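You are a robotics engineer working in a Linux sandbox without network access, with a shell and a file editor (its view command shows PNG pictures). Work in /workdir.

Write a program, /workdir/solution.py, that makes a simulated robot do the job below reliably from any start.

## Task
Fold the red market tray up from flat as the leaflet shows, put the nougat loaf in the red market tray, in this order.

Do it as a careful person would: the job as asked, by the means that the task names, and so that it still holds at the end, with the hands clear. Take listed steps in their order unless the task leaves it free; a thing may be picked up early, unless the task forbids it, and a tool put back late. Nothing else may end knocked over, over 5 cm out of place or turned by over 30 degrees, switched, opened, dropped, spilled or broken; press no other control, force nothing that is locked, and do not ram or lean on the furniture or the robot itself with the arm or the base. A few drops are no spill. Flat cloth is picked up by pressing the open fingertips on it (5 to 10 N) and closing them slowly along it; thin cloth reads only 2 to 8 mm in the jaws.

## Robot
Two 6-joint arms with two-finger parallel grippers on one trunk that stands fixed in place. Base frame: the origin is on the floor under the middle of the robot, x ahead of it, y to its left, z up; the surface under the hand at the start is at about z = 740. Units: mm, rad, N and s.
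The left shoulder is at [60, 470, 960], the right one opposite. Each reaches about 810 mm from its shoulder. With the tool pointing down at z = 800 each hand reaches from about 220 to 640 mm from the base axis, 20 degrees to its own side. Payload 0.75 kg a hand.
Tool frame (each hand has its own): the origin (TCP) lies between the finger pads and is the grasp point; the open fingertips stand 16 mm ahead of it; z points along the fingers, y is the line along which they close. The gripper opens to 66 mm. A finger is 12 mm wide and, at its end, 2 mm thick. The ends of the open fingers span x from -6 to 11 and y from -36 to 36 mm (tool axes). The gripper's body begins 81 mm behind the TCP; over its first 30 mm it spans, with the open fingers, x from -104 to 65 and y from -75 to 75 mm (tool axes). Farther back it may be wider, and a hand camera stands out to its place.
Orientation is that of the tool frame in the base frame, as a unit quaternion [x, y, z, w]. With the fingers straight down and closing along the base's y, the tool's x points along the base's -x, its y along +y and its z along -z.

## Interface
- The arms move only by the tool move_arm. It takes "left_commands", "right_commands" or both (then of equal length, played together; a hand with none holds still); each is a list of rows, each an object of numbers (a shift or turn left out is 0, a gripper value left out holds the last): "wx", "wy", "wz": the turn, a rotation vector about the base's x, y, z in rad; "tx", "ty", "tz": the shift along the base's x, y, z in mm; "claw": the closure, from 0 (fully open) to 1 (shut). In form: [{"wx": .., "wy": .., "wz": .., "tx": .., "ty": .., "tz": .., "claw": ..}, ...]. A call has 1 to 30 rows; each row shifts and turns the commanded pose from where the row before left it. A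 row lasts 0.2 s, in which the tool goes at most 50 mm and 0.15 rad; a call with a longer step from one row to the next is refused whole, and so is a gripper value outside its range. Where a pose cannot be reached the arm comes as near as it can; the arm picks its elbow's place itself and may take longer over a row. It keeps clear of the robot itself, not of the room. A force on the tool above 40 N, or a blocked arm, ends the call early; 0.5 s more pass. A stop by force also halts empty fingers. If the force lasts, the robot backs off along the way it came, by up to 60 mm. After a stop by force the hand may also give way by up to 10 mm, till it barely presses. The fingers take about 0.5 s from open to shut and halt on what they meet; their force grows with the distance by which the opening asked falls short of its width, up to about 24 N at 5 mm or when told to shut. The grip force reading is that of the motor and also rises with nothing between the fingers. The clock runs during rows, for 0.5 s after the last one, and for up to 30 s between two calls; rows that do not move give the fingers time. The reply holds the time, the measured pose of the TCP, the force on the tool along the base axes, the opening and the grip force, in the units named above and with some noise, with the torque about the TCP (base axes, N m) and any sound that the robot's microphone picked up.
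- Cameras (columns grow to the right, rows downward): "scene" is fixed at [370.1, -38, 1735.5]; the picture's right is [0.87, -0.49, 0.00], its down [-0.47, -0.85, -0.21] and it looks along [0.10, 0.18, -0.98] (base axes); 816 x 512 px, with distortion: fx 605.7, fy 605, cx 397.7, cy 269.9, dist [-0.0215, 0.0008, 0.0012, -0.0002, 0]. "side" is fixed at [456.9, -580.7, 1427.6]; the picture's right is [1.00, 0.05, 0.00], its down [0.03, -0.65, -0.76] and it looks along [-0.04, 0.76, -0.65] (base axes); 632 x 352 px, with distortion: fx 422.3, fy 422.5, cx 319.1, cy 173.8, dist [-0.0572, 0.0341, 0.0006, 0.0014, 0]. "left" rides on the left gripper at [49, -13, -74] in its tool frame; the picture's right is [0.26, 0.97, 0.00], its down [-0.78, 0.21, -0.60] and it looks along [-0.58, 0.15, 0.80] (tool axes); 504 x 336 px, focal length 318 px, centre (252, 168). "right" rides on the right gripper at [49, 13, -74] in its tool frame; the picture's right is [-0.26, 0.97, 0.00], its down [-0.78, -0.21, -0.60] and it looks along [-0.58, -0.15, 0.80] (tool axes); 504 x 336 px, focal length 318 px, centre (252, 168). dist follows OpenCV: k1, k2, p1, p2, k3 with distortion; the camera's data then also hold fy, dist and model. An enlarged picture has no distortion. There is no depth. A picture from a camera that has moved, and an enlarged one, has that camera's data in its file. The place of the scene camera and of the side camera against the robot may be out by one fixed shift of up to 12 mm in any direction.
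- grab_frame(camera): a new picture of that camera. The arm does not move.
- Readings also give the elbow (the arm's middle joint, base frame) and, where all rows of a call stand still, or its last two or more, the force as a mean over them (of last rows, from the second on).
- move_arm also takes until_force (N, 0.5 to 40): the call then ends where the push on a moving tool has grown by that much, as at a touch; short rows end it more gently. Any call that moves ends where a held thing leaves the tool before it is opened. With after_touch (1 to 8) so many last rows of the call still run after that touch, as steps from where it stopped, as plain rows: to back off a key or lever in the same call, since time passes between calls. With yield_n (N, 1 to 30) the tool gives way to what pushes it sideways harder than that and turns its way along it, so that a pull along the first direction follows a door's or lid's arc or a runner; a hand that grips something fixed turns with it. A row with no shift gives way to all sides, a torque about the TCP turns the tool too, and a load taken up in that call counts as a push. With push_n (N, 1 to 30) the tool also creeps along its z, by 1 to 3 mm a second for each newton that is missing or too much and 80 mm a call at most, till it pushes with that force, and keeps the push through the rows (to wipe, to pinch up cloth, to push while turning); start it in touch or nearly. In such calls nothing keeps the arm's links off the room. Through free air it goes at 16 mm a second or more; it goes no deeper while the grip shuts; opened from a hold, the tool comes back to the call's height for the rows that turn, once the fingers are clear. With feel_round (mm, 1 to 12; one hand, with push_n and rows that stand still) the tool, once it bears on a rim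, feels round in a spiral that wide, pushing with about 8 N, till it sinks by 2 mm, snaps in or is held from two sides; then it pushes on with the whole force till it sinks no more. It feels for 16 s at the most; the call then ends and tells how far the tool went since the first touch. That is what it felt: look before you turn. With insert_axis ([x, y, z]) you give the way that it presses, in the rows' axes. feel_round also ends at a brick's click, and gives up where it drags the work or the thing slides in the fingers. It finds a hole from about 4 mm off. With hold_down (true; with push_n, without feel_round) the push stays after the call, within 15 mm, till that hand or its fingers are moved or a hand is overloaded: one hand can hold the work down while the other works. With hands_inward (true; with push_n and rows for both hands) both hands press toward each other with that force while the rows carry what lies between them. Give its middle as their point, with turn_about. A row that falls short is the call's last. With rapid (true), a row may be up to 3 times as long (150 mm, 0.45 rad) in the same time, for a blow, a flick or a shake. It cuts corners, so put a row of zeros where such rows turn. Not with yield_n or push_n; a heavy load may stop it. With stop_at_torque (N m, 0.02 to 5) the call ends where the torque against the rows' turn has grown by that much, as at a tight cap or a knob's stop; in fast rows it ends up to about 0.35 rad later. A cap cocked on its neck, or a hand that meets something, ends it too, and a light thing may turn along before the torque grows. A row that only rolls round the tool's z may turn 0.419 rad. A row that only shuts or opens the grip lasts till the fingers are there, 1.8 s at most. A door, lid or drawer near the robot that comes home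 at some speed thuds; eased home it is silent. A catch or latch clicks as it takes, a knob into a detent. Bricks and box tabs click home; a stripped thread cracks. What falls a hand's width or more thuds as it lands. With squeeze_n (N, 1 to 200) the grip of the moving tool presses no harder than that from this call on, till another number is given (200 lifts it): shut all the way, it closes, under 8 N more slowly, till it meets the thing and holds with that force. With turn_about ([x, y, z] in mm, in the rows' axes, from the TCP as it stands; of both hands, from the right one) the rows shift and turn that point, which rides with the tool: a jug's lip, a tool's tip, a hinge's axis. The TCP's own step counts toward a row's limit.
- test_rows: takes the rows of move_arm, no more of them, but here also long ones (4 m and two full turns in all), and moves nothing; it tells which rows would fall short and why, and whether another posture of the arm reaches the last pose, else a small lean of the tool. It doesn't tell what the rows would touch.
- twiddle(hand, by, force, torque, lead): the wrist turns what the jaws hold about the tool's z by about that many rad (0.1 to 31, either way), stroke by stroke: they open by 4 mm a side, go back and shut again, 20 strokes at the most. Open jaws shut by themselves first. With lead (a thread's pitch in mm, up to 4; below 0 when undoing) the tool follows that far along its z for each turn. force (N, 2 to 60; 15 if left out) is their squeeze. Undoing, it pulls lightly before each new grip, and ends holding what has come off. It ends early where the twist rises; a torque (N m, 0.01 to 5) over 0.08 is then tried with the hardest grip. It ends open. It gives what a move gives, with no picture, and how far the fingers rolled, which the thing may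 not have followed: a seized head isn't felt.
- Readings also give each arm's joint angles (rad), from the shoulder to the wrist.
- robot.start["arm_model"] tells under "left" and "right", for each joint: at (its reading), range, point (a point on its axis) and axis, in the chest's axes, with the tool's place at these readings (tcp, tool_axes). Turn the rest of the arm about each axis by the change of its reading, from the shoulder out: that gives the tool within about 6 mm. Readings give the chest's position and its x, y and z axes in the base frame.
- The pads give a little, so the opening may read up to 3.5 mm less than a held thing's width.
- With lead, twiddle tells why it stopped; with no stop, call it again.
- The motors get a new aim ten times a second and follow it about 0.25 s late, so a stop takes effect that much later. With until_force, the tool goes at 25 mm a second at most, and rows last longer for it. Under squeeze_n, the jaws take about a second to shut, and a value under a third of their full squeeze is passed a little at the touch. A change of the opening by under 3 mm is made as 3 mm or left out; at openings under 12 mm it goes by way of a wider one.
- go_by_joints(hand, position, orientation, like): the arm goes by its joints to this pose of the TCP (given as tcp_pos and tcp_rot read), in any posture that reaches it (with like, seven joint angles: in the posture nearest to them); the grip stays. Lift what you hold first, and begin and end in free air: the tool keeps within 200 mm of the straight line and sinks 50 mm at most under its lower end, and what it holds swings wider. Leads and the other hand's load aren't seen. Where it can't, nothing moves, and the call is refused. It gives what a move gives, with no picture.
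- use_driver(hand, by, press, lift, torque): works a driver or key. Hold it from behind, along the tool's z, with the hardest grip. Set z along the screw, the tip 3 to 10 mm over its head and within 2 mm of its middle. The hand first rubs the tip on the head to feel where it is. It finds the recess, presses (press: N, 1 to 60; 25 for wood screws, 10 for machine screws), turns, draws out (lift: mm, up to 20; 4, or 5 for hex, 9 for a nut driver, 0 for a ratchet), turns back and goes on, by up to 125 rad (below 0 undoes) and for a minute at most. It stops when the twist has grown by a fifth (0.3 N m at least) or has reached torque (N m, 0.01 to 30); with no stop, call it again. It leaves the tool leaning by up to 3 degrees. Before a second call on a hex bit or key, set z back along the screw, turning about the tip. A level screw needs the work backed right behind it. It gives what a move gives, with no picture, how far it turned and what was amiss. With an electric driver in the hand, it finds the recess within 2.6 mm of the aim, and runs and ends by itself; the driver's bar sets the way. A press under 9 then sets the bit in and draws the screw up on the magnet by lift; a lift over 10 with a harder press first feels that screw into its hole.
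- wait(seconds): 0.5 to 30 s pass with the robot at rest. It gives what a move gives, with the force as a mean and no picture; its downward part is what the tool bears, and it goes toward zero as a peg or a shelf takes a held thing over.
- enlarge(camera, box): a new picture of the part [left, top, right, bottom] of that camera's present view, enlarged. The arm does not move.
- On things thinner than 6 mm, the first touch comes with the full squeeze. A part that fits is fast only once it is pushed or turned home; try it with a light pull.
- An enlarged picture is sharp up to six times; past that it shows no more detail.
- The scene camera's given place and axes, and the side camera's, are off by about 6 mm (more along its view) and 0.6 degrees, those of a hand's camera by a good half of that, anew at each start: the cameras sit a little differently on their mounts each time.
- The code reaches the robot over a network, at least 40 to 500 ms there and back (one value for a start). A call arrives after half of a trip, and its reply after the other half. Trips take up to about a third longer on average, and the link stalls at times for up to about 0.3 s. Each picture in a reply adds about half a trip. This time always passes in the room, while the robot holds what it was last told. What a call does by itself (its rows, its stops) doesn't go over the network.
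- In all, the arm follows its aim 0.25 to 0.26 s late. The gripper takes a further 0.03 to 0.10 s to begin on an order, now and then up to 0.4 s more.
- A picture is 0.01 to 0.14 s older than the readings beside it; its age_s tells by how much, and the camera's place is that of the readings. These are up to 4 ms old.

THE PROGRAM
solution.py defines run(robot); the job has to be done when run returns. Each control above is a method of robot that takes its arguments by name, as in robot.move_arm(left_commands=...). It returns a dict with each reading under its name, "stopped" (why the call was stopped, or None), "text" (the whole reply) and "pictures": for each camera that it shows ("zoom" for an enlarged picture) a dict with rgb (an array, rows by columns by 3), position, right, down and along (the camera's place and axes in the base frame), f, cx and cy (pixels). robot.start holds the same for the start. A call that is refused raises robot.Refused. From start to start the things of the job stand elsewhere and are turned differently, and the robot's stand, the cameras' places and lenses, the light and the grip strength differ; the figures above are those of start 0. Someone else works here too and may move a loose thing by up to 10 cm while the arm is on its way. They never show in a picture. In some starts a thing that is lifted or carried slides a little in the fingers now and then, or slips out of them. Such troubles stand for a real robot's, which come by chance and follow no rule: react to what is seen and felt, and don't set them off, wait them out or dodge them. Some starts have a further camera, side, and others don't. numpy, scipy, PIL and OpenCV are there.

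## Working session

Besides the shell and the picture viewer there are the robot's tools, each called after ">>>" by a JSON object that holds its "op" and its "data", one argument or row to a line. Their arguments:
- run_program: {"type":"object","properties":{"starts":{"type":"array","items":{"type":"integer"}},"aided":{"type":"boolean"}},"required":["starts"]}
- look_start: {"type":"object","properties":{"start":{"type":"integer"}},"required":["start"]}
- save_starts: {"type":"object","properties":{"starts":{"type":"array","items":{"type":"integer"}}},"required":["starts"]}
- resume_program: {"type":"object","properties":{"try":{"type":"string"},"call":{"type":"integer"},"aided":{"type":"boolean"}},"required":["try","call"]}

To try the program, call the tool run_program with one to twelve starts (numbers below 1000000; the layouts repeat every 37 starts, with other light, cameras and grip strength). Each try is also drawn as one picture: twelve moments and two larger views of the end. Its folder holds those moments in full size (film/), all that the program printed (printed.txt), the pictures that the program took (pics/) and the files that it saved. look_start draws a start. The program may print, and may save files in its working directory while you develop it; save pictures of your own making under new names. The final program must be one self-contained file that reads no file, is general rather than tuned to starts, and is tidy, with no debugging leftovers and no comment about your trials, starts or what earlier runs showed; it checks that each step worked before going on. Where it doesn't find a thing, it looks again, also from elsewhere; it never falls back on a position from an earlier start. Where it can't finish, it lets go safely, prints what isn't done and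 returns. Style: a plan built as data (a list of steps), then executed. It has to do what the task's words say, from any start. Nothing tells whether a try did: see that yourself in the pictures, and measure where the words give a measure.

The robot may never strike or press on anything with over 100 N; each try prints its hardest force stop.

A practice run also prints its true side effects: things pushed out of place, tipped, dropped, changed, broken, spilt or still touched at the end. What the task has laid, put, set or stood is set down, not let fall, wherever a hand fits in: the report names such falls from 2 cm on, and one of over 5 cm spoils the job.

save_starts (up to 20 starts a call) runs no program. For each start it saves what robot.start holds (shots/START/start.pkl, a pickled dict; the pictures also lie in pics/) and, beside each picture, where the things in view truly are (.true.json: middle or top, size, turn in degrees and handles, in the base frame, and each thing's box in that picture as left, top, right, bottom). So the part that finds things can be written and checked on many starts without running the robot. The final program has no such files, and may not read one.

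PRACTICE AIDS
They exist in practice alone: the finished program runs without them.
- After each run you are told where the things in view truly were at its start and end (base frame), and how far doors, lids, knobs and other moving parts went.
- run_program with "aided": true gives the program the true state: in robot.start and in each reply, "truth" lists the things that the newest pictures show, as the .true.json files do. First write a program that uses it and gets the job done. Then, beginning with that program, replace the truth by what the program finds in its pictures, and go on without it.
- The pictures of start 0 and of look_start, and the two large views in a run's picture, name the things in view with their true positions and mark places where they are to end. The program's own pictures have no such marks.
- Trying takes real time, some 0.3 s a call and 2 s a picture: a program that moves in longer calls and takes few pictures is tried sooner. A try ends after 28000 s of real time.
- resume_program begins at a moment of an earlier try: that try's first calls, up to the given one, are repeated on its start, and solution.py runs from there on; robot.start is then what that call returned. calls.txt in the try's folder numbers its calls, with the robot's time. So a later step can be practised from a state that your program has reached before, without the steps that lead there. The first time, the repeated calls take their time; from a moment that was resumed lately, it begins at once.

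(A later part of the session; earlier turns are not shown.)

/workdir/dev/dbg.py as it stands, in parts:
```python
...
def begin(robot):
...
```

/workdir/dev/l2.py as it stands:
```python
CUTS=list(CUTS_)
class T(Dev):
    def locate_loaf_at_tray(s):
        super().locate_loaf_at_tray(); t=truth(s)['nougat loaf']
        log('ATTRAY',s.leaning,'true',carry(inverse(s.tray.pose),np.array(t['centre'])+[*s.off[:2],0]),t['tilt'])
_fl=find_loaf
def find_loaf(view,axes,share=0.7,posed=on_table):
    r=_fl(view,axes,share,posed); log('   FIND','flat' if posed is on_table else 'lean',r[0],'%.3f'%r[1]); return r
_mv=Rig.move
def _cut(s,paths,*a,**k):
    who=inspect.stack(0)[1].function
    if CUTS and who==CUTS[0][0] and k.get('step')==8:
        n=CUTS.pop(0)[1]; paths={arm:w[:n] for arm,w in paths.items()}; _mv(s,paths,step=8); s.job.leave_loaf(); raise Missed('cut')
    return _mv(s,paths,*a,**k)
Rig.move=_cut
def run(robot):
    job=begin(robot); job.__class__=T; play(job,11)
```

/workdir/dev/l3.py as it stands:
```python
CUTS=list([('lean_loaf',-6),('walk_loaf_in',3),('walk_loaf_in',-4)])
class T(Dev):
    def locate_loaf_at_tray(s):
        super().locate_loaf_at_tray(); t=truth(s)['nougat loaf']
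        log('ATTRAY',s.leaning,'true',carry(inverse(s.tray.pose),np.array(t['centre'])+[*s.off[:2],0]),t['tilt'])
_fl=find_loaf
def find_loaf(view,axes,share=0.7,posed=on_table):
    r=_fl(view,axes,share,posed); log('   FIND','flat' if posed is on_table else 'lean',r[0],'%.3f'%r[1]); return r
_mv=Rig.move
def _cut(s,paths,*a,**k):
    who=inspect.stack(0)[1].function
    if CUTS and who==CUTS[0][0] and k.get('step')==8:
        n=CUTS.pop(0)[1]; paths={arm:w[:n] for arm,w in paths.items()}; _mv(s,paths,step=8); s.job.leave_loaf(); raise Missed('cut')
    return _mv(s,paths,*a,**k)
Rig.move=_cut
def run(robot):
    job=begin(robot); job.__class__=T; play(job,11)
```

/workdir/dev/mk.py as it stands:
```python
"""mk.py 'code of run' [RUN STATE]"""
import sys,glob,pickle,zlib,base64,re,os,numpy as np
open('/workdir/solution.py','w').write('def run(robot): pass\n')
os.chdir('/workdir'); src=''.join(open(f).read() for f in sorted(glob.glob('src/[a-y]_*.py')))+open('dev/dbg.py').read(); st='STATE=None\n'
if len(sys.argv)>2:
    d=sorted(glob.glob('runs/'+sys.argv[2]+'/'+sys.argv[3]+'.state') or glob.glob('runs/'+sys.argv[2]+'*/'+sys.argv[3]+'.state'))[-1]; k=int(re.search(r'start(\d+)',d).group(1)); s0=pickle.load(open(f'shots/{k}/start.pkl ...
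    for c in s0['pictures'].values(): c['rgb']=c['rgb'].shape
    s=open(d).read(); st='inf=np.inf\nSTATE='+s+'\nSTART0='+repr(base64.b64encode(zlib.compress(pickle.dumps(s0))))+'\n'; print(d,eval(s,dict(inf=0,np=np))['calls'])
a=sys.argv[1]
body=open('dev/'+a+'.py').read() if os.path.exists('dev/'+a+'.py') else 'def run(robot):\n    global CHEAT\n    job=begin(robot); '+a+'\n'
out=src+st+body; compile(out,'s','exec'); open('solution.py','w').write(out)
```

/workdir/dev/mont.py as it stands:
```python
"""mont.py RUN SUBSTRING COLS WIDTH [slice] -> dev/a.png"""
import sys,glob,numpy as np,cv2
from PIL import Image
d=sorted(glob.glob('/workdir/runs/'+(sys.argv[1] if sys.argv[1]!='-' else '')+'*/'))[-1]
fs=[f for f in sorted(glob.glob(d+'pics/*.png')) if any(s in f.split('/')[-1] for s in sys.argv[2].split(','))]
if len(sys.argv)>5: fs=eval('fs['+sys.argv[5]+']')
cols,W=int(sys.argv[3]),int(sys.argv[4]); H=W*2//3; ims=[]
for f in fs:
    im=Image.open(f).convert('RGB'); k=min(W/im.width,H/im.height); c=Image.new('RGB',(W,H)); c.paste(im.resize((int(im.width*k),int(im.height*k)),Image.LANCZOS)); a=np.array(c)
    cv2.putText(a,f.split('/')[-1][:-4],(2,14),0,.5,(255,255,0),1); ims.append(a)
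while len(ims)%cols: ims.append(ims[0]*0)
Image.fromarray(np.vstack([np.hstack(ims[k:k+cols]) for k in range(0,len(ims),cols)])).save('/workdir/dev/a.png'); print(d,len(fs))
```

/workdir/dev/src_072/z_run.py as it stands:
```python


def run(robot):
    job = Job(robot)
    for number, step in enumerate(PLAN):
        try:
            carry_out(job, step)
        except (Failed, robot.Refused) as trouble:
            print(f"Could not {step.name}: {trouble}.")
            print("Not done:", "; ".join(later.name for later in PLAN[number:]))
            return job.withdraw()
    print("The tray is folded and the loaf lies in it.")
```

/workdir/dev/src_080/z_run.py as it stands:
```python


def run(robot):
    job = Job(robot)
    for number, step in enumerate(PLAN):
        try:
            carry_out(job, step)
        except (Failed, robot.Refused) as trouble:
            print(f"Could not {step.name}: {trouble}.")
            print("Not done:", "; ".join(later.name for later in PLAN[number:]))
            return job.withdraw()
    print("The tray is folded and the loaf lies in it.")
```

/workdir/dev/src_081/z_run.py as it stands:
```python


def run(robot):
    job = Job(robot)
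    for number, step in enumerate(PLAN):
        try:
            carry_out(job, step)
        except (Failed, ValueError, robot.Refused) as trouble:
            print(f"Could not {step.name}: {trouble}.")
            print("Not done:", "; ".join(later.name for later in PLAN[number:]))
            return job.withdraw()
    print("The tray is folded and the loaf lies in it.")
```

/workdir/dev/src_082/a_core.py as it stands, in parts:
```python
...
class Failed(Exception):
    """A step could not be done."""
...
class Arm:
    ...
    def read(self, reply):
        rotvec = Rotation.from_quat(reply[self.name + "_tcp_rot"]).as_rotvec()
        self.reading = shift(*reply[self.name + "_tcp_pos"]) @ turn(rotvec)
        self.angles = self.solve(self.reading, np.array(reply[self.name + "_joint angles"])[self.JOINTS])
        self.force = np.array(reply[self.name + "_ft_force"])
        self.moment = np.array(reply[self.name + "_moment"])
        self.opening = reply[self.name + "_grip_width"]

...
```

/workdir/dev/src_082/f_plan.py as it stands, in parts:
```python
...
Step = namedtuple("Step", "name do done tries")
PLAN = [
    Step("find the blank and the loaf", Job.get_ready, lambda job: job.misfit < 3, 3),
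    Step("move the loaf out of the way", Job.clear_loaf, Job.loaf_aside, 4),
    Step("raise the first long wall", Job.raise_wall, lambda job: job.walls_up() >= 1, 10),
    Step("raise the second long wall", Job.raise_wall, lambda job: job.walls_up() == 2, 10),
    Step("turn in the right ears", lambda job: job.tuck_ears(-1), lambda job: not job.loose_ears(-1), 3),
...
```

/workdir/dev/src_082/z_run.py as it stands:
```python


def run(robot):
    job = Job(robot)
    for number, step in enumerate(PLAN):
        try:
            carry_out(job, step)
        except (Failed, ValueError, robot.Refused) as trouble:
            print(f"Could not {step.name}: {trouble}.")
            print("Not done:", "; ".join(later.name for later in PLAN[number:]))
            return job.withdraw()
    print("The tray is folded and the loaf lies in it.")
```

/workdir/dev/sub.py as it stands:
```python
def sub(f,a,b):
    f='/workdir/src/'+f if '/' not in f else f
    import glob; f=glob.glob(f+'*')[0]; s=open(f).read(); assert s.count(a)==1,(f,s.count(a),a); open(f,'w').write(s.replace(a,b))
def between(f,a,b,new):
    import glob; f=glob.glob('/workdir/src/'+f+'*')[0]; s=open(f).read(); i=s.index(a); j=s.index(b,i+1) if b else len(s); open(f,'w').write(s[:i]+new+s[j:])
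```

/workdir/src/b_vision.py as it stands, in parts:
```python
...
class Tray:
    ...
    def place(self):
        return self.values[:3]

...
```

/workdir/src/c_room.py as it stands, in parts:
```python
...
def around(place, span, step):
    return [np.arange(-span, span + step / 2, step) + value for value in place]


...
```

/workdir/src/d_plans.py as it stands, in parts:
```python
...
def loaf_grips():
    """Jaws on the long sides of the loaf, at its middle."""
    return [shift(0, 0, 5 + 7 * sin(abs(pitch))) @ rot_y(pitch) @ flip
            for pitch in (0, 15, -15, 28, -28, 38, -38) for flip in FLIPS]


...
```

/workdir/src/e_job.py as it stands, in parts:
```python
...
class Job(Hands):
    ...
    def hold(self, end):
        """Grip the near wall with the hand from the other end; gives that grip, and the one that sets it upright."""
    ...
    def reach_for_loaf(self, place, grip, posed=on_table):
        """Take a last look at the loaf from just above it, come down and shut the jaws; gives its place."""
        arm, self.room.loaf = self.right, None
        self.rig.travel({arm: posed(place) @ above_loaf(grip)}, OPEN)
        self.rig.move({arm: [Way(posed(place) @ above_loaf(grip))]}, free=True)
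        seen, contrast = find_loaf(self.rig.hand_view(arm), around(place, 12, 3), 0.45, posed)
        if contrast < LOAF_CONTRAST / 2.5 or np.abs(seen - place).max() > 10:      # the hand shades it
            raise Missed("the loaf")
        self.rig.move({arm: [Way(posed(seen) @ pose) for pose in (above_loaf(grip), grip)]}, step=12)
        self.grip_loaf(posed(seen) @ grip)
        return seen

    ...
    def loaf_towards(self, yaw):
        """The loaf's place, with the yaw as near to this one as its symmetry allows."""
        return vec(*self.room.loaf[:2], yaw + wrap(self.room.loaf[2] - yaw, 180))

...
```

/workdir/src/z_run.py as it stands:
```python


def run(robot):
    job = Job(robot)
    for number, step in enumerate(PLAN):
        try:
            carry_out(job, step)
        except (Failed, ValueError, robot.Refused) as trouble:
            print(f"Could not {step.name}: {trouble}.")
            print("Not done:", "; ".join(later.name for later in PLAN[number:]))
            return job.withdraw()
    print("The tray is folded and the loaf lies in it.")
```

>>> {"op": "resume_program", "data": {
  "try": "081_start1325",
  "call": 400,
  "aided": true
}}

```text
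start 1325: the program ran to its end; ended at 1469 s after 134 calls; force stops 0; side effects: none; picture: runs/087_start1325/film.png
truly, at the start (base frame, mm): red market tray middle [476.0, 214.0, 741.0], turned 108.0 degrees; nougat loaf middle [420.0, -169.0, 757.0], turned 17.0 degrees; red market tray inside top [472.0, 213.0, 742.0], turned 108.0 degrees; red market tray right inner wall middle [425.0, 372.0, 741.0], turned to -0.0 degrees (shut 90.0, open 0.0); red market tray right wall top middle [433.0, 348.0, 741.0], turned to -0.0 degrees (shut 90.0, open 0.0); red market tray right outer wall middle [441.0, 323.0, 741.0], turned to 0.0 degrees (shut 90.0, open 0.0); red market tray right front ear middle [513.0, 342.0, 741.0], turned to 0.0 degrees (shut 90.0, open 0.0); red market tray left back ear middle [440.0, 86.0, 741.0], turned to 0.0 degrees (shut 90.0, open 0.0); red market tray right back ear middle [372.0, 297.0, 741.0], turned to 0.0 degrees (shut 90.0, open 0.0); red market tray left inner wall middle [527.0, 56.0, 741.0], turned to -0.0 degrees (shut 90.0, open 0.0); red market tray left wall top middle [519.0, 80.0, 741.0], turned to -0.0 degrees (shut 90.0, open 0.0); red market tray left outer wall middle [511.0, 105.0, 741.0], turned to 0.0 degrees (shut 90.0, open 0.0); red market tray front wall middle [548.0, 237.0, 741.0], turned to -0.0 degrees (shut 90.0, open 0.0); red market tray back wall middle [404.0, 191.0, 741.0], turned to -0.0 degrees (shut 90.0, open 0.0); leaflet middle [712.0, 254.0, 873.0], turned -79.0 degrees; red market tray left front ear middle [580.0, 131.0, 741.0], turned to -0.0 degrees (shut 90.0, open 0.0)
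truly, at the end (base frame, mm): red market tray middle [405.0, -54.0, 741.0], turned 89.0 degrees; nougat loaf middle [403.0, -189.0, 786.0], turned -90.0 degrees; red market tray inside top [401.0, -54.0, 742.0], turned 89.0 degrees; red market tray left wall top middle [403.0, -143.0, 788.0], turned to 90.9 degrees (shut 90.0, open 0.0); red market tray left back ear middle [374.0, -142.0, 763.0], turned to 89.5 degrees (shut 90.0, open 0.0); red market tray left outer wall middle [403.0, -145.0, 765.0], turned to 89.4 degrees (shut 90.0, open 0.0); red market tray left inner wall middle [403.0, -140.0, 765.0], turned to 88.5 degrees (shut 90.0, open 0.0); red market tray left front ear middle [433.0, -143.0, 763.0], turned to 89.4 degrees (shut 90.0, open 0.0); red market tray back wall middle [353.0, -53.0, 765.0], turned to 90.4 degrees (shut 90.0, open 0.0); red market tray right wall top middle [406.0, 35.0, 788.0], turned to 87.2 degrees (shut 90.0, open 0.0); red market tray right back ear middle [377.0, 35.0, 763.0], turned to 89.4 degrees (shut 90.0, open 0.0); red market tray right outer wall middle [406.0, 37.0, 765.0], turned to 89.4 degrees (shut 90.0, open 0.0)
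truly, parts that move: red market tray right inner wall turns from 90 (shut) to 0 (open) degrees: -0 at the start, -0.2 to 118.9 on the way, 91.9 at the end; red market tray right wall top turns from 90 (shut) to 0 (open) degrees: -0 at the start, -0 to 118.4 on the way, 87.2 at the end; red market tray right outer wall turns from 90 (shut) to 0 (open) degrees: 0 at the start, -4.8 to 90.1 on the way, 89.4 at the end; red market tray right front ear turns from 90 (shut) to 0 (open) degrees: 0 at the start, 0 to 146.3 on the way, 89.4 at the end; red market tray left back ear turns from 90 (shut) to 0 (open) degrees: 0 at the start, -1 to 142.9 on the way, 89.5 at the end; red market tray right back ear turns from 90 (shut) to 0 (open) degrees: 0 at the start, 0 to 144.2 on the way, 89.4 at the end; red market tray left inner wall turns from 90 (shut) to 0 (open) degrees: -0 at the start, -0.8 to 89.5 on the way, 88.5 at the end; red market tray left wall top turns from 90 (shut) to 0 (open) degrees: -0 at the start, -1.8 to 141.1 on the way, 90.9 at the end
put the loaf in the tray: missed cut
put the loaf in the tray: missed cut
put the loaf in the tray: missed the loaf
put the loaf in the tray: missed the loaf
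put the loaf in the tray: missed the loaf
put the loaf in the tray: missed the loaf
put the loaf in the tray: missed the loaf
FAILED put the loaf in the tray
```

```bash
cd /workdir && grep "FIND\|ATTRAY\|SEEN\|TEXT\|grip_loaf\|_cut" runs/087_start1325/log.txt | cut -c1-150 | head -40; python3 dev/mont.py 087 right 4 400 1:9
```

```text
   401 _cut<travel  r e[-1,0,-1] r[0,0,0] F[1,0,2] w66.1 | @396,-53/90 w+=90 e++=89 e-+=89 w-=89 e+-=89 e--=89 o+=89 t+=87 i+=92 o-=90 t-=91 i-=89 loa
   402 _cut<reach_for_loaf  r e[-1,0,-3] r[0,0,0] F[1,-4,-2] w66.1 | 
   FIND flat [ 545.  -262.5  179.5] 0.241
   404 _cut<reach_for_loaf  r e[1,0,2] r[0,0,0] F[1,-1,1] w66.1 | 
   405 _cut<grip_loaf  r e[0,1,-1] r[0,0,0] F[0,-2,3] w45.4 | 
SEEN [ 545.  -262.5  179.5] expected [ 550.  -260.   179.5]
   406 _cut<slide_loaf  r e[-1,1,0] r[0,0,0] F[3,-5,-6] w45.4 | loaf391,-255,758/-91 t1
   407 _cut<leave_loaf  r e[0,1,2] r[0,0,0] F[1,-1,-3] w62.2 | 
   408 _cut<travel  l e[0,1,2] r[-1,0,-1] F[-1,-4,-1] w65.8 r e[1,0,5] r[0,0,0] F[1,-4,0] w66.1 | 
   FIND flat [ 391.5 -252.    89.5] 0.250
   411 _cut<travel  l e[-1,0,0] r[0,0,0] F[4,3,2] w29.7 | 
   412 _cut<approach  l e[0,1,0] r[0,0,0] F[0,1,2] w29.7 | 
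   413 _cut<approach  l e[1,-2,0] r[0,0,0] F[4,3,1] w29.7 | 
   414 _cut<shut  l e[-1,-3,0] r[-1,0,0] F[2,1,2] w0.8 | @399,-54/90
   415 _cut<hold  l e[0,-3,0] r[-1,0,0] F[1,2,7] w0.8 | 
   416 _cut<travel  r e[-1,-1,-1] r[0,0,0] F[-1,3,0] w66.1 | 
   420 _cut<travel  r e[0,0,0] r[0,0,0] F[1,-1,2] w66.1 | 
   421 _cut<reach_for_loaf  r e[-2,0,-1] r[0,0,0] F[4,-4,-2] w66.1 | 
   FIND flat [ 393.  -248.5   89.5] 0.241
   423 _cut<reach_for_loaf  r e[0,1,0] r[0,0,0] F[-2,1,2] w66.1 | 
   424 _cut<grip_loaf  r e[1,1,-1] r[0,0,1] F[-1,1,2] w45.1 | 
SEEN [ 393.  -248.5   89.5] expected [ 391.5 -252.    89.5]
   425 _cut<lean_loaf  r e[3,0,0] r[0,0,0] F[2,-5,-6] w45.1 | loaf389,-271,790/-92 t29
   426 _cut<leave_loaf  r e[1,-1,1] r[0,0,-1] F[0,-1,-3] w61.9 | loaf390,-262,757/-92 t0
   427 _cut<release  l e[2,-1,-4] r[0,-1,0] F[-5,-4,-3] w19.9 | 
   429 _cut<travel  r e[2,-1,1] r[0,0,0] F[1,0,-4] w66.1 | 
   432 _cut<travel  l e[0,-2,2] r[0,0,0] F[-1,-4,-1] w65.8 r e[1,0,1] r[0,0,0] F[0,-4,0] w66.1 | 
   FIND lean [60. 11. -5.] -0.000
   FIND flat [426. 227.  86.] 0.046
   FIND flat [ 391.5 -258.5   88.5] 0.250
ATTRAY None true [-199.3    7.4   17. ] 0
   435 _cut<travel  l e[0,-1,-1] r[0,0,0] F[4,3,3] w30.0 | 
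   436 _cut<approach  l e[1,2,-3] r[0,0,0] F[1,1,1] w30.0 | 
   437 _cut<approach  l e[1,-2,1] r[0,0,0] F[4,3,3] w30.0 | 
   438 _cut<shut  l e[-1,-3,2] r[0,0,0] F[3,2,2] w0.8 | @402,-54/89
   439 _cut<hold  l e[-1,-3,2] r[0,0,0] F[0,0,7] w0.8 | 
   440 _cut<travel  r e[0,-1,-2] r[0,0,-1] F[-1,4,1] w66.1 | 
   444 _cut<travel  r e[0,1,0] r[0,0,0] F[0,-1,2] w66.1 | 
   445 _cut<reach_for_loaf  r e[-1,1,-1] r[0,0,0] F[-3,2,2] w66.1 | 
   FIND flat [ 392.5 -255.    88.5] 0.240
/workdir/runs/087_start1325/ 8
```

View /workdir/dev/a.png

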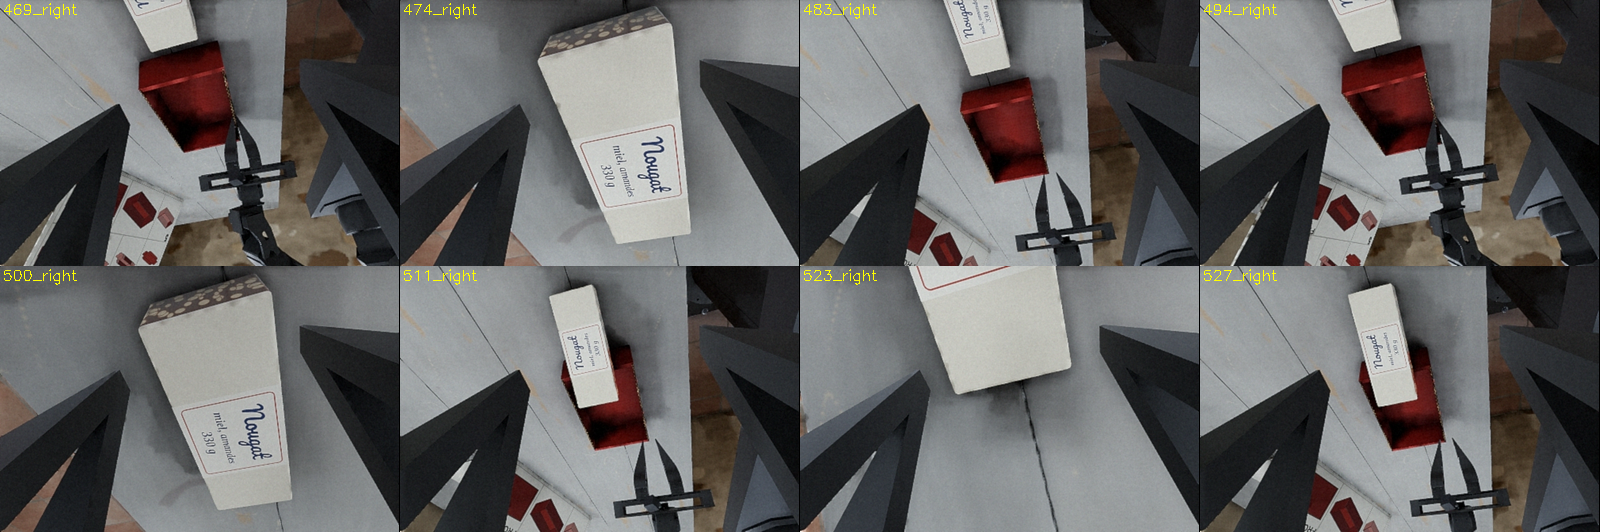

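```bash
cd /workdir && grep "FIND\|ATTRAY\|SEEN" runs/087_start1325/log.txt | cut -c1-150 | sed -n 12,24p
```

```text
   FIND lean [28.  -3.5  0. ] 0.250
   FIND flat [ 410.5 -139.5   89. ] 0.089
ATTRAY [28.  -3.5  0. ] true [-122.4   -0.8   48. ] 27
   FIND lean [ 23. -12.  -7.] -0.000
   FIND lean [29.5 -5.5 -1. ] 0.250
   FIND flat [ 411.5 -140.    88.5] 0.080
ATTRAY [29.5 -5.5 -1. ] true [-123.3   -1.8   47. ] 26
   FIND lean [ 25.  -17.5  -9. ] -0.000
   FIND lean [31.  -5.   0.5] 0.250
   FIND flat [ 417.  -142.5   78.5] 0.072
ATTRAY [31.  -5.   0.5] true [-124.3   -1.8   47. ] 26
   FIND lean [ 27.  -10.5  -5. ] -0.000
   FIND lean [31.  -4.5  0.5] 0.250
```

```bash
cd /workdir && python3 - <<'E'
exec(open('dev/sub.py').read())
sub('e_','around(place, 12, 3), 0.45, posed)','around(place, 12, 3), 0.3, posed)')
E
sed "s/CUTS_/[('lean_loaf',-4),('walk_loaf_in',3),('walk_loaf_in',-3)]/" dev/l2.py > dev/l3.py; python3 dev/mk.py l3 081_start1325 s10
```

```text
runs/081_start1325/s10.state 400
```

>>> {"op": "resume_program", "data": {
  "try": "081_start1325",
  "call": 400,
  "aided": true
}}

```text
start 1325: the program ran to its end; ended at 1294 s after 79 calls; force stops 0; side effects: none; picture: runs/088_start1325/film.png
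truly, at the start (base frame, mm): red market tray middle [476.0, 214.0, 741.0], turned 108.0 degrees; nougat loaf middle [420.0, -169.0, 757.0], turned 17.0 degrees; red market tray inside top [472.0, 213.0, 742.0], turned 108.0 degrees; red market tray right inner wall middle [425.0, 372.0, 741.0], turned to -0.0 degrees (shut 90.0, open 0.0); red market tray right wall top middle [433.0, 348.0, 741.0], turned to -0.0 degrees (shut 90.0, open 0.0); red market tray right outer wall middle [441.0, 323.0, 741.0], turned to 0.0 degrees (shut 90.0, open 0.0); red market tray right front ear middle [513.0, 342.0, 741.0], turned to 0.0 degrees (shut 90.0, open 0.0); red market tray left back ear middle [440.0, 86.0, 741.0], turned to 0.0 degrees (shut 90.0, open 0.0); red market tray right back ear middle [372.0, 297.0, 741.0], turned to 0.0 degrees (shut 90.0, open 0.0); red market tray left inner wall middle [527.0, 56.0, 741.0], turned to -0.0 degrees (shut 90.0, open 0.0); red market tray left wall top middle [519.0, 80.0, 741.0], turned to -0.0 degrees (shut 90.0, open 0.0); red market tray left outer wall middle [511.0, 105.0, 741.0], turned to 0.0 degrees (shut 90.0, open 0.0); red market tray front wall middle [548.0, 237.0, 741.0], turned to -0.0 degrees (shut 90.0, open 0.0); red market tray back wall middle [404.0, 191.0, 741.0], turned to -0.0 degrees (shut 90.0, open 0.0); leaflet middle [712.0, 254.0, 873.0], turned -79.0 degrees; red market tray left front ear middle [580.0, 131.0, 741.0], turned to -0.0 degrees (shut 90.0, open 0.0)
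truly, at the end (base frame, mm): red market tray middle [404.0, -56.0, 741.0], turned 88.0 degrees; nougat loaf middle [403.0, -67.0, 759.0], turned -92.0 degrees; red market tray inside top [400.0, -56.0, 742.0], turned 88.0 degrees; red market tray left wall top middle [401.0, -145.0, 788.0], turned to 90.9 degrees (shut 90.0, open 0.0); red market tray left back ear middle [372.0, -144.0, 763.0], turned to 89.5 degrees (shut 90.0, open 0.0); red market tray left outer wall middle [401.0, -147.0, 765.0], turned to 89.4 degrees (shut 90.0, open 0.0); red market tray left inner wall middle [402.0, -142.0, 765.0], turned to 88.7 degrees (shut 90.0, open 0.0); red market tray left front ear middle [431.0, -146.0, 763.0], turned to 89.4 degrees (shut 90.0, open 0.0); red market tray back wall middle [352.0, -55.0, 764.0], turned to 90.5 degrees (shut 90.0, open 0.0); red market tray right wall top middle [407.0, 33.0, 788.0], turned to 87.2 degrees (shut 90.0, open 0.0)
truly, parts that move: red market tray right inner wall turns from 90 (shut) to 0 (open) degrees: -0 at the start, -0 to 92.1 on the way, 91.9 at the end; red market tray right wall top turns from 90 (shut) to 0 (open) degrees: -0 at the start, -0 to 87.3 on the way, 87.2 at the end; red market tray right outer wall turns from 90 (shut) to 0 (open) degrees: 0 at the start, 0 to 89.4 on the way, 89.4 at the end; red market tray right front ear turns from 90 (shut) to 0 (open) degrees: 0 at the start, 0 to 89.4 on the way, 89.4 at the end; red market tray left back ear turns from 90 (shut) to 0 (open) degrees: 0 at the start, 0 to 90 on the way, 89.5 at the end; red market tray right back ear turns from 90 (shut) to 0 (open) degrees: 0 at the start, 0 to 89.5 on the way, 89.4 at the end; red market tray left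 inner wall turns from 90 (shut) to 0 (open) degrees: -0 at the start, -0 to 89.4 on the way, 88.7 at the end; red market tray left wall top turns from 90 (shut) to 0 (open) degrees: -0 at the start, -0 to 91.1 on the way, 90.9 at the end
put the loaf in the tray: missed cut
put the loaf in the tray: missed cut
put the loaf in the tray: missed cut
finished @403,-59/89 w+=93 e++=86 e-+=90 w-=89 e+-=85 e--=88 o+=83 t+=65 i+=95 o-=93 t-=70 i-=94
```

```bash
cd /workdir && grep "FIND lean\|ATTRAY\|TEXT" runs/088_start1325/log.txt | cut -c1-120; cat > dev/l4.py <<'E'
exec(open('/workdir/src/z_run.py').read()) if False else None
def _boom(job):
    job.hold(-1); job.reach_for_loaf(job.loaf_towards(job.tray.place[2]),loaf_grips()[0]); raise Failed('a test')
_Job=Job
def run(robot):
    global Job
    job=begin(robot); Job=lambda r:job; PLAN[:]=[Step('test',_boom,lambda j:False,1),PLAN[-1]]; return final(robot)
E
sed 's/def run(robot)/def final(robot)/' src/z_run.py >> dev/l4.py; sed -i 1d dev/l4.py; python3 dev/mk.py l4 081_start1325 s10
```

```text
   FIND lean [ 64.5   5.  -10.5] -0.000
ATTRAY None true [-173.6    5.3   17. ] 0
   FIND lean [23.5 -4.5  1. ] 0.250
ATTRAY [23.5 -4.5  1. ] true [-118.8   -2.1   50. ] 29
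   FIND lean [24.  -5.  -0.5] 0.250
   FIND lean [56.   5.  -7.5] -0.000
ATTRAY None true [-3.8 -1.2 19. ] 0
runs/081_start1325/s10.state 400
```

>>> {"op": "resume_program", "data": {
  "try": "081_start1325",
  "call": 400,
  "aided": true
}}

```text
start 1325: the program ran to its end; ended at 1109 s after 18 calls; force stops 0; side effects: none; picture: runs/089_start1325/film.png
truly, at the start (base frame, mm): red market tray middle [476.0, 214.0, 741.0], turned 108.0 degrees; nougat loaf middle [420.0, -169.0, 757.0], turned 17.0 degrees; red market tray inside top [472.0, 213.0, 742.0], turned 108.0 degrees; red market tray right inner wall middle [425.0, 372.0, 741.0], turned to -0.0 degrees (shut 90.0, open 0.0); red market tray right wall top middle [433.0, 348.0, 741.0], turned to -0.0 degrees (shut 90.0, open 0.0); red market tray right outer wall middle [441.0, 323.0, 741.0], turned to 0.0 degrees (shut 90.0, open 0.0); red market tray right front ear middle [513.0, 342.0, 741.0], turned to 0.0 degrees (shut 90.0, open 0.0); red market tray left back ear middle [440.0, 86.0, 741.0], turned to 0.0 degrees (shut 90.0, open 0.0); red market tray right back ear middle [372.0, 297.0, 741.0], turned to 0.0 degrees (shut 90.0, open 0.0); red market tray left inner wall middle [527.0, 56.0, 741.0], turned to -0.0 degrees (shut 90.0, open 0.0); red market tray left wall top middle [519.0, 80.0, 741.0], turned to -0.0 degrees (shut 90.0, open 0.0); red market tray left outer wall middle [511.0, 105.0, 741.0], turned to 0.0 degrees (shut 90.0, open 0.0); red market tray front wall middle [548.0, 237.0, 741.0], turned to -0.0 degrees (shut 90.0, open 0.0); red market tray back wall middle [404.0, 191.0, 741.0], turned to -0.0 degrees (shut 90.0, open 0.0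); leaflet middle [712.0, 254.0, 873.0], turned -79.0 degrees; red market tray left front ear middle [580.0, 131.0, 741.0], turned to -0.0 degrees (shut 90.0, open 0.0)
truly, at the end (base frame, mm): red market tray middle [396.0, -59.0, 741.0], turned 89.0 degrees; nougat loaf middle [548.0, -265.0, 757.0], turned -1.0 degrees; red market tray inside top [392.0, -59.0, 742.0], turned 89.0 degrees; red market tray left wall top middle [395.0, -147.0, 788.0], turned to 91.0 degrees (shut 90.0, open 0.0); red market tray left back ear middle [365.0, -147.0, 762.0], turned to 89.5 degrees (shut 90.0, open 0.0); red market tray left outer wall middle [395.0, -150.0, 765.0], turned to 89.5 degrees (shut 90.0, open 0.0); red market tray left inner wall middle [395.0, -145.0, 765.0], turned to 89.2 degrees (shut 90.0, open 0.0); red market tray left front ear middle [425.0, -148.0, 763.0], turned to 89.4 degrees (shut 90.0, open 0.0); red market tray back wall middle [345.0, -58.0, 765.0], turned to 91.2 degrees (shut 90.0, open 0.0); red market tray right wall top middle [398.0, 30.0, 788.0], turned to 87.3 degrees (shut 90.0, open 0.0); red market tray front wall middle [448.0, -59.0, 765.0], turned to 89.4 degrees (shut 90.0, open 0.0); red market tray right outer wall middle [398.0, 32.0, 765.0], turned to 89.4 degrees (shut 90.0, open 0.0)
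truly, parts that move: red market tray right inner wall turns from 90 (shut) to 0 (open) degrees: -0 at the start, -0 to 92.1 on the way, 92.1 at the end; red market tray right wall top turns from 90 (shut) to 0 (open) degrees: -0 at the start, -0 to 87.3 on the way, 87.3 at the end; red market tray right outer wall turns from 90 (shut) to 0 (open) degrees: 0 at the start, 0 to 89.4 on the way, 89.4 at the end; red market tray right front ear turns from 90 (shut) to 0 (open) degrees: 0 at the start, 0 to 89.4 on the way, 89.4 at the end; red market tray left back ear turns from 90 (shut) to 0 (open) degrees: 0 at the start, 0 to 89.5 on the way, 89.5 at the end; red market tray right back ear turns from 90 (shut) to 0 (open) degrees: 0 at the start, 0 to 89.5 on the way, 89.5 at the end; red market tray left inner wall turns from 90 (shut) to 0 (open) degrees: -0 at the start, -0 to 89.4 on the way, 89.2 at the end; red market tray left wall top turns from 90 (shut) to 0 (open) degrees: -0 at the start, -0 to 91.1 on the way, 91 at the end
Could not test: a test.
Not done: test; put the loaf in the tray
```

```bash
cd /workdir && cat src/[a-z]_*.py > solution.py && python3 -m py_compile solution.py && awk 'length>120{print FILENAME": "FNR}' solution.py; diff dev/final_082.py solution.py | grep '^[<>]' | cut -c1-140 | grep '^>' | wc -l; python3 -c "
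ns={}; exec(open('solution.py').read(),ns); print([s.name for s in ns['PLAN']])"; cp -r src dev/src_090
```

```text
81
['find the blank and the loaf', 'move the loaf out of the way', 'raise the first long wall', 'raise the second long wall', 'turn in the right ears', 'turn in the left ears', 'close the left end', 'close the right end', 'set the long walls upright', 'press the tabs home', 'bring the tray within reach of both hands', 'put the loaf in the tray']
```

>>> {"op": "run_program", "data": {
  "starts": [2008,2009,2010,2012,2014,2015,2016,2017,2018,2022,2033,2036]
}}

```text
start 2008: the program ran to its end; ended at 1350 s after 476 calls; force stops 0; side effects: none; picture: runs/090_start2008/film.png
truly, at the start (base frame, mm): red market tray middle [281.0, 128.0, 741.0], turned 98.0 degrees; nougat loaf middle [425.0, -168.0, 757.0], turned -6.0 degrees; red market tray inside top [277.0, 127.0, 742.0], turned 98.0 degrees; red market tray left inner wall middle [305.0, -36.0, 741.0], turned to -0.0 degrees (shut 90.0, open 0.0); red market tray left wall top middle [301.0, -11.0, 741.0], turned to -0.0 degrees (shut 90.0, open 0.0); red market tray left outer wall middle [297.0, 14.0, 741.0], turned to 0.0 degrees (shut 90.0, open 0.0); red market tray left front ear middle [370.0, 29.0, 741.0], turned to -0.0 degrees (shut 90.0, open 0.0); red market tray left back ear middle [224.0, 7.0, 741.0], turned to 0.0 degrees (shut 90.0, open 0.0); red market tray right front ear middle [338.0, 248.0, 741.0], turned to 0.0 degrees (shut 90.0, open 0.0); red market tray right wall top middle [261.0, 266.0, 741.0], turned to -0.0 degrees (shut 90.0, open 0.0); red market tray right inner wall middle [257.0, 292.0, 741.0], turned to -0.0 degrees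 (shut 90.0, open 0.0); red market tray right outer wall middle [264.0, 241.0, 741.0], turned to 0.0 degrees (shut 90.0, open 0.0); red market tray front wall middle [356.0, 138.0, 741.0], turned to -0.0 degrees (shut 90.0, open 0.0); red market tray right back ear middle [192.0, 226.0, 741.0], turned to 0.0 degrees (shut 90.0, open 0.0); red market tray back wall middle [206.0, 117.0, 741.0], turned to -0.0 degrees (shut 90.0, open 0.0); leaflet middle [620.0, 134.0, 873.0], turned -86.0 degrees
truly, at the end (base frame, mm): red market tray middle [401.0, -58.0, 741.0], turned 88.0 degrees; nougat loaf middle [400.0, -58.0, 759.0], turned 89.0 degrees; red market tray inside top [397.0, -58.0, 742.0], turned 88.0 degrees; red market tray left wall top middle [398.0, -147.0, 788.0], turned to 90.5 degrees (shut 90.0, open 0.0); red market tray left back ear middle [369.0, -146.0, 763.0], turned to 89.5 degrees (shut 90.0, open 0.0); red market tray left outer wall middle [398.0, -149.0, 765.0], turned to 89.4 degrees (shut 90.0, open 0.0); red market tray left inner wall middle [398.0, -144.0, 765.0], turned to 89.5 degrees (shut 90.0, open 0.0); red market tray left front ear middle [428.0, -148.0, 763.0], turned to 89.4 degrees (shut 90.0, open 0.0); red market tray back wall middle [349.0, -56.0, 764.0], turned to 90.5 degrees (shut 90.0, open 0.0); red market tray right wall top middle [404.0, 31.0, 788.0], turned to 88.0 degrees (shut 90.0, open 0.0); leaflet middle [620.0, 134.0, 873.0], turned -86.0 degrees; red market tray right back ear middle [375.0, 31.0, 763.0], turned to 89.4 degrees (shut 90.0, open 0.0)
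truly, parts that move: red market tray left inner wall turns from 90 (shut) to 0 (open) degrees: -0 at the start, -1.5 to 107.7 on the way, 89.5 at the end; red market tray left wall top turns from 90 (shut) to 0 (open) degrees: -0 at the start, -2 to 126.5 on the way, 90.5 at the end; red market tray left outer wall turns from 90 (shut) to 0 (open) degrees: 0 at the start, -11.9 to 91 on the way, 89.4 at the end; red market tray left front ear turns from 90 (shut) to 0 (open) degrees: -0 at the start, -0.9 to 147.3 on the way, 89.4 at the end; red market tray left back ear turns from 90 (shut) to 0 (open) degrees: 0 at the start, -1.8 to 148.8 on the way, 89.5 at the end; red market tray right front ear turns from 90 (shut) to 0 (open) degrees: 0 at the start, 0 to 145.9 on the way, 89.4 at the end; red market tray right wall top turns from 90 (shut) to 0 (open) degrees: -0 at the start, -0 to 133.9 on the way, 88 at the end; red market tray right inner wall turns from 90 (shut) to 0 (open) degrees: -0 at the start, -0 to 118.5 on the way, 91.1 at the end
The tray is folded and the loaf lies in it.

start 2009: the program ran to its end; ended at 1150 s after 437 calls; force stops 0; side effects: none; picture: runs/090_start2009/film.png
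truly, at the start (base frame, mm): red market tray middle [506.0, 218.0, 741.0], turned -77.0 degrees; nougat loaf middle [406.0, -43.0, 757.0], turned -112.0 degrees; red market tray inside top [510.0, 219.0, 742.0], turned -77.0 degrees; red market tray left front ear middle [410.0, 310.0, 741.0], turned to -0.0 degrees (shut 90.0, open 0.0); red market tray front wall middle [432.0, 202.0, 741.0], turned to -0.0 degrees (shut 90.0, open 0.0); red market tray left outer wall middle [481.0, 330.0, 741.0], turned to 0.0 degrees (shut 90.0, open 0.0); red market tray left wall top middle [475.0, 355.0, 741.0], turned to -0.0 degrees (shut 90.0, open 0.0); red market tray left inner wall middle [470.0, 380.0, 741.0], turned to -0.0 degrees (shut 90.0, open 0.0); red market tray right front ear middle [458.0, 94.0, 741.0], turned to 0.0 degrees (shut 90.0, open 0.0); red market tray left back ear middle [554.0, 343.0, 741.0], turned to 0.0 degrees (shut 90.0, open 0.0); red market tray back wall middle [580.0, 235.0, 741.0], turned to -0.0 degrees (shut 90.0, open 0.0); red market tray right outer wall middle [531.0, 107.0, 741.0], turned to 0.0 degrees (shut 90.0, open 0.0); red market tray right wall top middle [537.0, 82.0, 741.0], turned to -0.0 degrees (shut 90.0, open 0.0); red market tray right inner wall middle [542.0, 57.0, 741.0], turned to -0.0 degrees (shut 90.0, open 0.0); red market tray right back ear middle [602.0, 127.0, 741.0], turned to 0.0 degrees (shut 90.0, open 0.0)
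truly, at the end (base frame, mm): red market tray middle [382.0, -47.0, 741.0], turned -90.0 degrees; nougat loaf middle [382.0, -49.0, 759.0], turned -90.0 degrees; red market tray inside top [386.0, -47.0, 742.0], turned -90.0 degrees; red market tray right wall top middle [381.0, -136.0, 788.0], turned to 95.7 degrees (shut 90.0, open 0.0); red market tray right front ear middle [352.0, -136.0, 763.0], turned to 89.5 degrees (shut 90.0, open 0.0); red market tray right outer wall middle [381.0, -138.0, 765.0], turned to 89.5 degrees (shut 90.0, open 0.0); red market tray right inner wall middle [381.0, -134.0, 764.0], turned to 84.4 degrees (shut 90.0, open 0.0); red market tray right back ear middle [411.0, -136.0, 763.0], turned to 89.4 degrees (shut 90.0, open 0.0); red market tray front wall middle [330.0, -47.0, 765.0], turned to 90.1 degrees (shut 90.0, open 0.0); red market tray left wall top middle [382.0, 41.0, 788.0], turned to 88.9 degrees (shut 90.0, open 0.0); red market tray left front ear middle [353.0, 41.0, 763.0], turned to 89.4 degrees (shut 90.0, open 0.0); red market tray left outer wall middle [382.0, 44.0, 765.0], turned to 89.4 degrees (shut 90.0, open 0.0); red market tray left inner wall middle [382.0, 38.0, 765.0], turned to 90.2 degrees (shut 90.0, open 0.0)
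truly, parts that move: red market tray left front ear turns from 90 (shut) to 0 (open) degrees: -0 at the start, -0 to 144.7 on the way, 89.4 at the end; red market tray front wall turns from 90 (shut) to 0 (open) degrees: -0 at the start, -0 to 130.5 on the way, 90.1 at the end; red market tray left outer wall turns from 90 (shut) to 0 (open) degrees: 0 at the start, -2.9 to 90.6 on the way, 89.4 at the end; red market tray left wall top turns from 90 (shut) to 0 (open) degrees: -0 at the start, -0 to 144.8 on the way, 88.9 at the end; red market tray left inner wall turns from 90 (shut) to 0 (open) degrees: -0 at the start, -0 to 115.1 on the way, 90.2 at the end; red market tray right front ear turns from 90 (shut) to 0 (open) degrees: 0 at the start, -0.3 to 143.6 on the way, 89.5 at the end; red market tray left back ear turns from 90 (shut) to 0 (open) degrees: 0 at the start, 0 to 145.2 on the way, 89.4 at the end; red market tray back wall turns from 90 (shut) to 0 (open) degrees: -0 at the start, -0.1 to 131.9 on the way, 89.2 at the end
put the loaf in the tray: missed the loaf
The tray is folded and the loaf lies in it.

start 2010: the program ran to its end; ended at 1163 s after 460 calls; force stops 0; side effects: none; picture: runs/090_start2010/film.png
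truly, at the start (base frame, mm): red market tray middle [376.0, 142.0, 741.0], turned -114.0 degrees; nougat loaf middle [464.0, -132.0, 757.0], turned -154.0 degrees; red market tray inside top [380.0, 140.0, 742.0], turned -114.0 degrees; red market tray right inner wall middle [308.0, -9.0, 741.0], turned to -0.0 degrees (shut 90.0, open 0.0); red market tray left front ear middle [355.0, 273.0, 741.0], turned to -0.0 degrees (shut 90.0, open 0.0); red market tray right wall top middle [319.0, 14.0, 741.0], turned to -0.0 degrees (shut 90.0, open 0.0); red market tray front wall middle [307.0, 173.0, 741.0], turned to -0.0 degrees (shut 90.0, open 0.0); red market tray left outer wall middle [424.0, 246.0, 741.0], turned to 0.0 degrees (shut 90.0, open 0.0); red market tray right back ear middle [398.0, 10.0, 741.0], turned to 0.0 degrees (shut 90.0, open 0.0); red market tray left wall top middle [434.0, 269.0, 741.0], turned to -0.0 degrees (shut 90.0, open 0.0); red market tray right outer wall middle [329.0, 37.0, 741.0], turned to 0.0 degrees (shut 90.0, open 0.0); red market tray left inner wall middle [445.0, 293.0, 741.0], turned to -0.0 degrees (shut 90.0, open 0.0); red market tray left back ear middle [489.0, 212.0, 741.0], turned to 0.0 degrees (shut 90.0, open 0.0); red market tray back wall middle [445.0, 110.0, 741.0], turned to -0.0 degrees (shut 90.0, open 0.0); red market tray right front ear middle [263.0, 71.0, 741.0], turned to 0.0 degrees (shut 90.0, open 0.0); leaflet middle [722.0, 238.0, 873.0], turned -78.0 degrees
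truly, at the end (base frame, mm): red market tray middle [389.0, -51.0, 741.0], turned -91.0 degrees; nougat loaf middle [388.0, -51.0, 759.0], turned 90.0 degrees; red market tray inside top [393.0, -51.0, 742.0], turned -91.0 degrees; red market tray right wall top middle [388.0, -139.0, 788.0], turned to 91.6 degrees (shut 90.0, open 0.0); red market tray right front ear middle [359.0, -139.0, 763.0], turned to 89.5 degrees (shut 90.0, open 0.0); red market tray right outer wall middle [388.0, -142.0, 765.0], turned to 89.4 degrees (shut 90.0, open 0.0); red market tray right inner wall middle [388.0, -137.0, 765.0], turned to 88.4 degrees (shut 90.0, open 0.0); red market tray right back ear middle [418.0, -140.0, 763.0], turned to 89.4 degrees (shut 90.0, open 0.0); red market tray front wall middle [338.0, -50.0, 764.0], turned to 90.5 degrees (shut 90.0, open 0.0); red market tray left wall top middle [391.0, 38.0, 788.0], turned to 88.2 degrees (shut 90.0, open 0.0); red market tray left front ear middle [361.0, 38.0, 763.0], turned to 89.4 degrees (shut 90.0, open 0.0); red market tray left outer wall middle [391.0, 41.0, 765.0], turned to 89.4 degrees (shut 90.0, open 0.0); red market tray left inner wall middle [391.0, 35.0, 765.0], turned to 91.1 degrees (shut 90.0, open 0.0)
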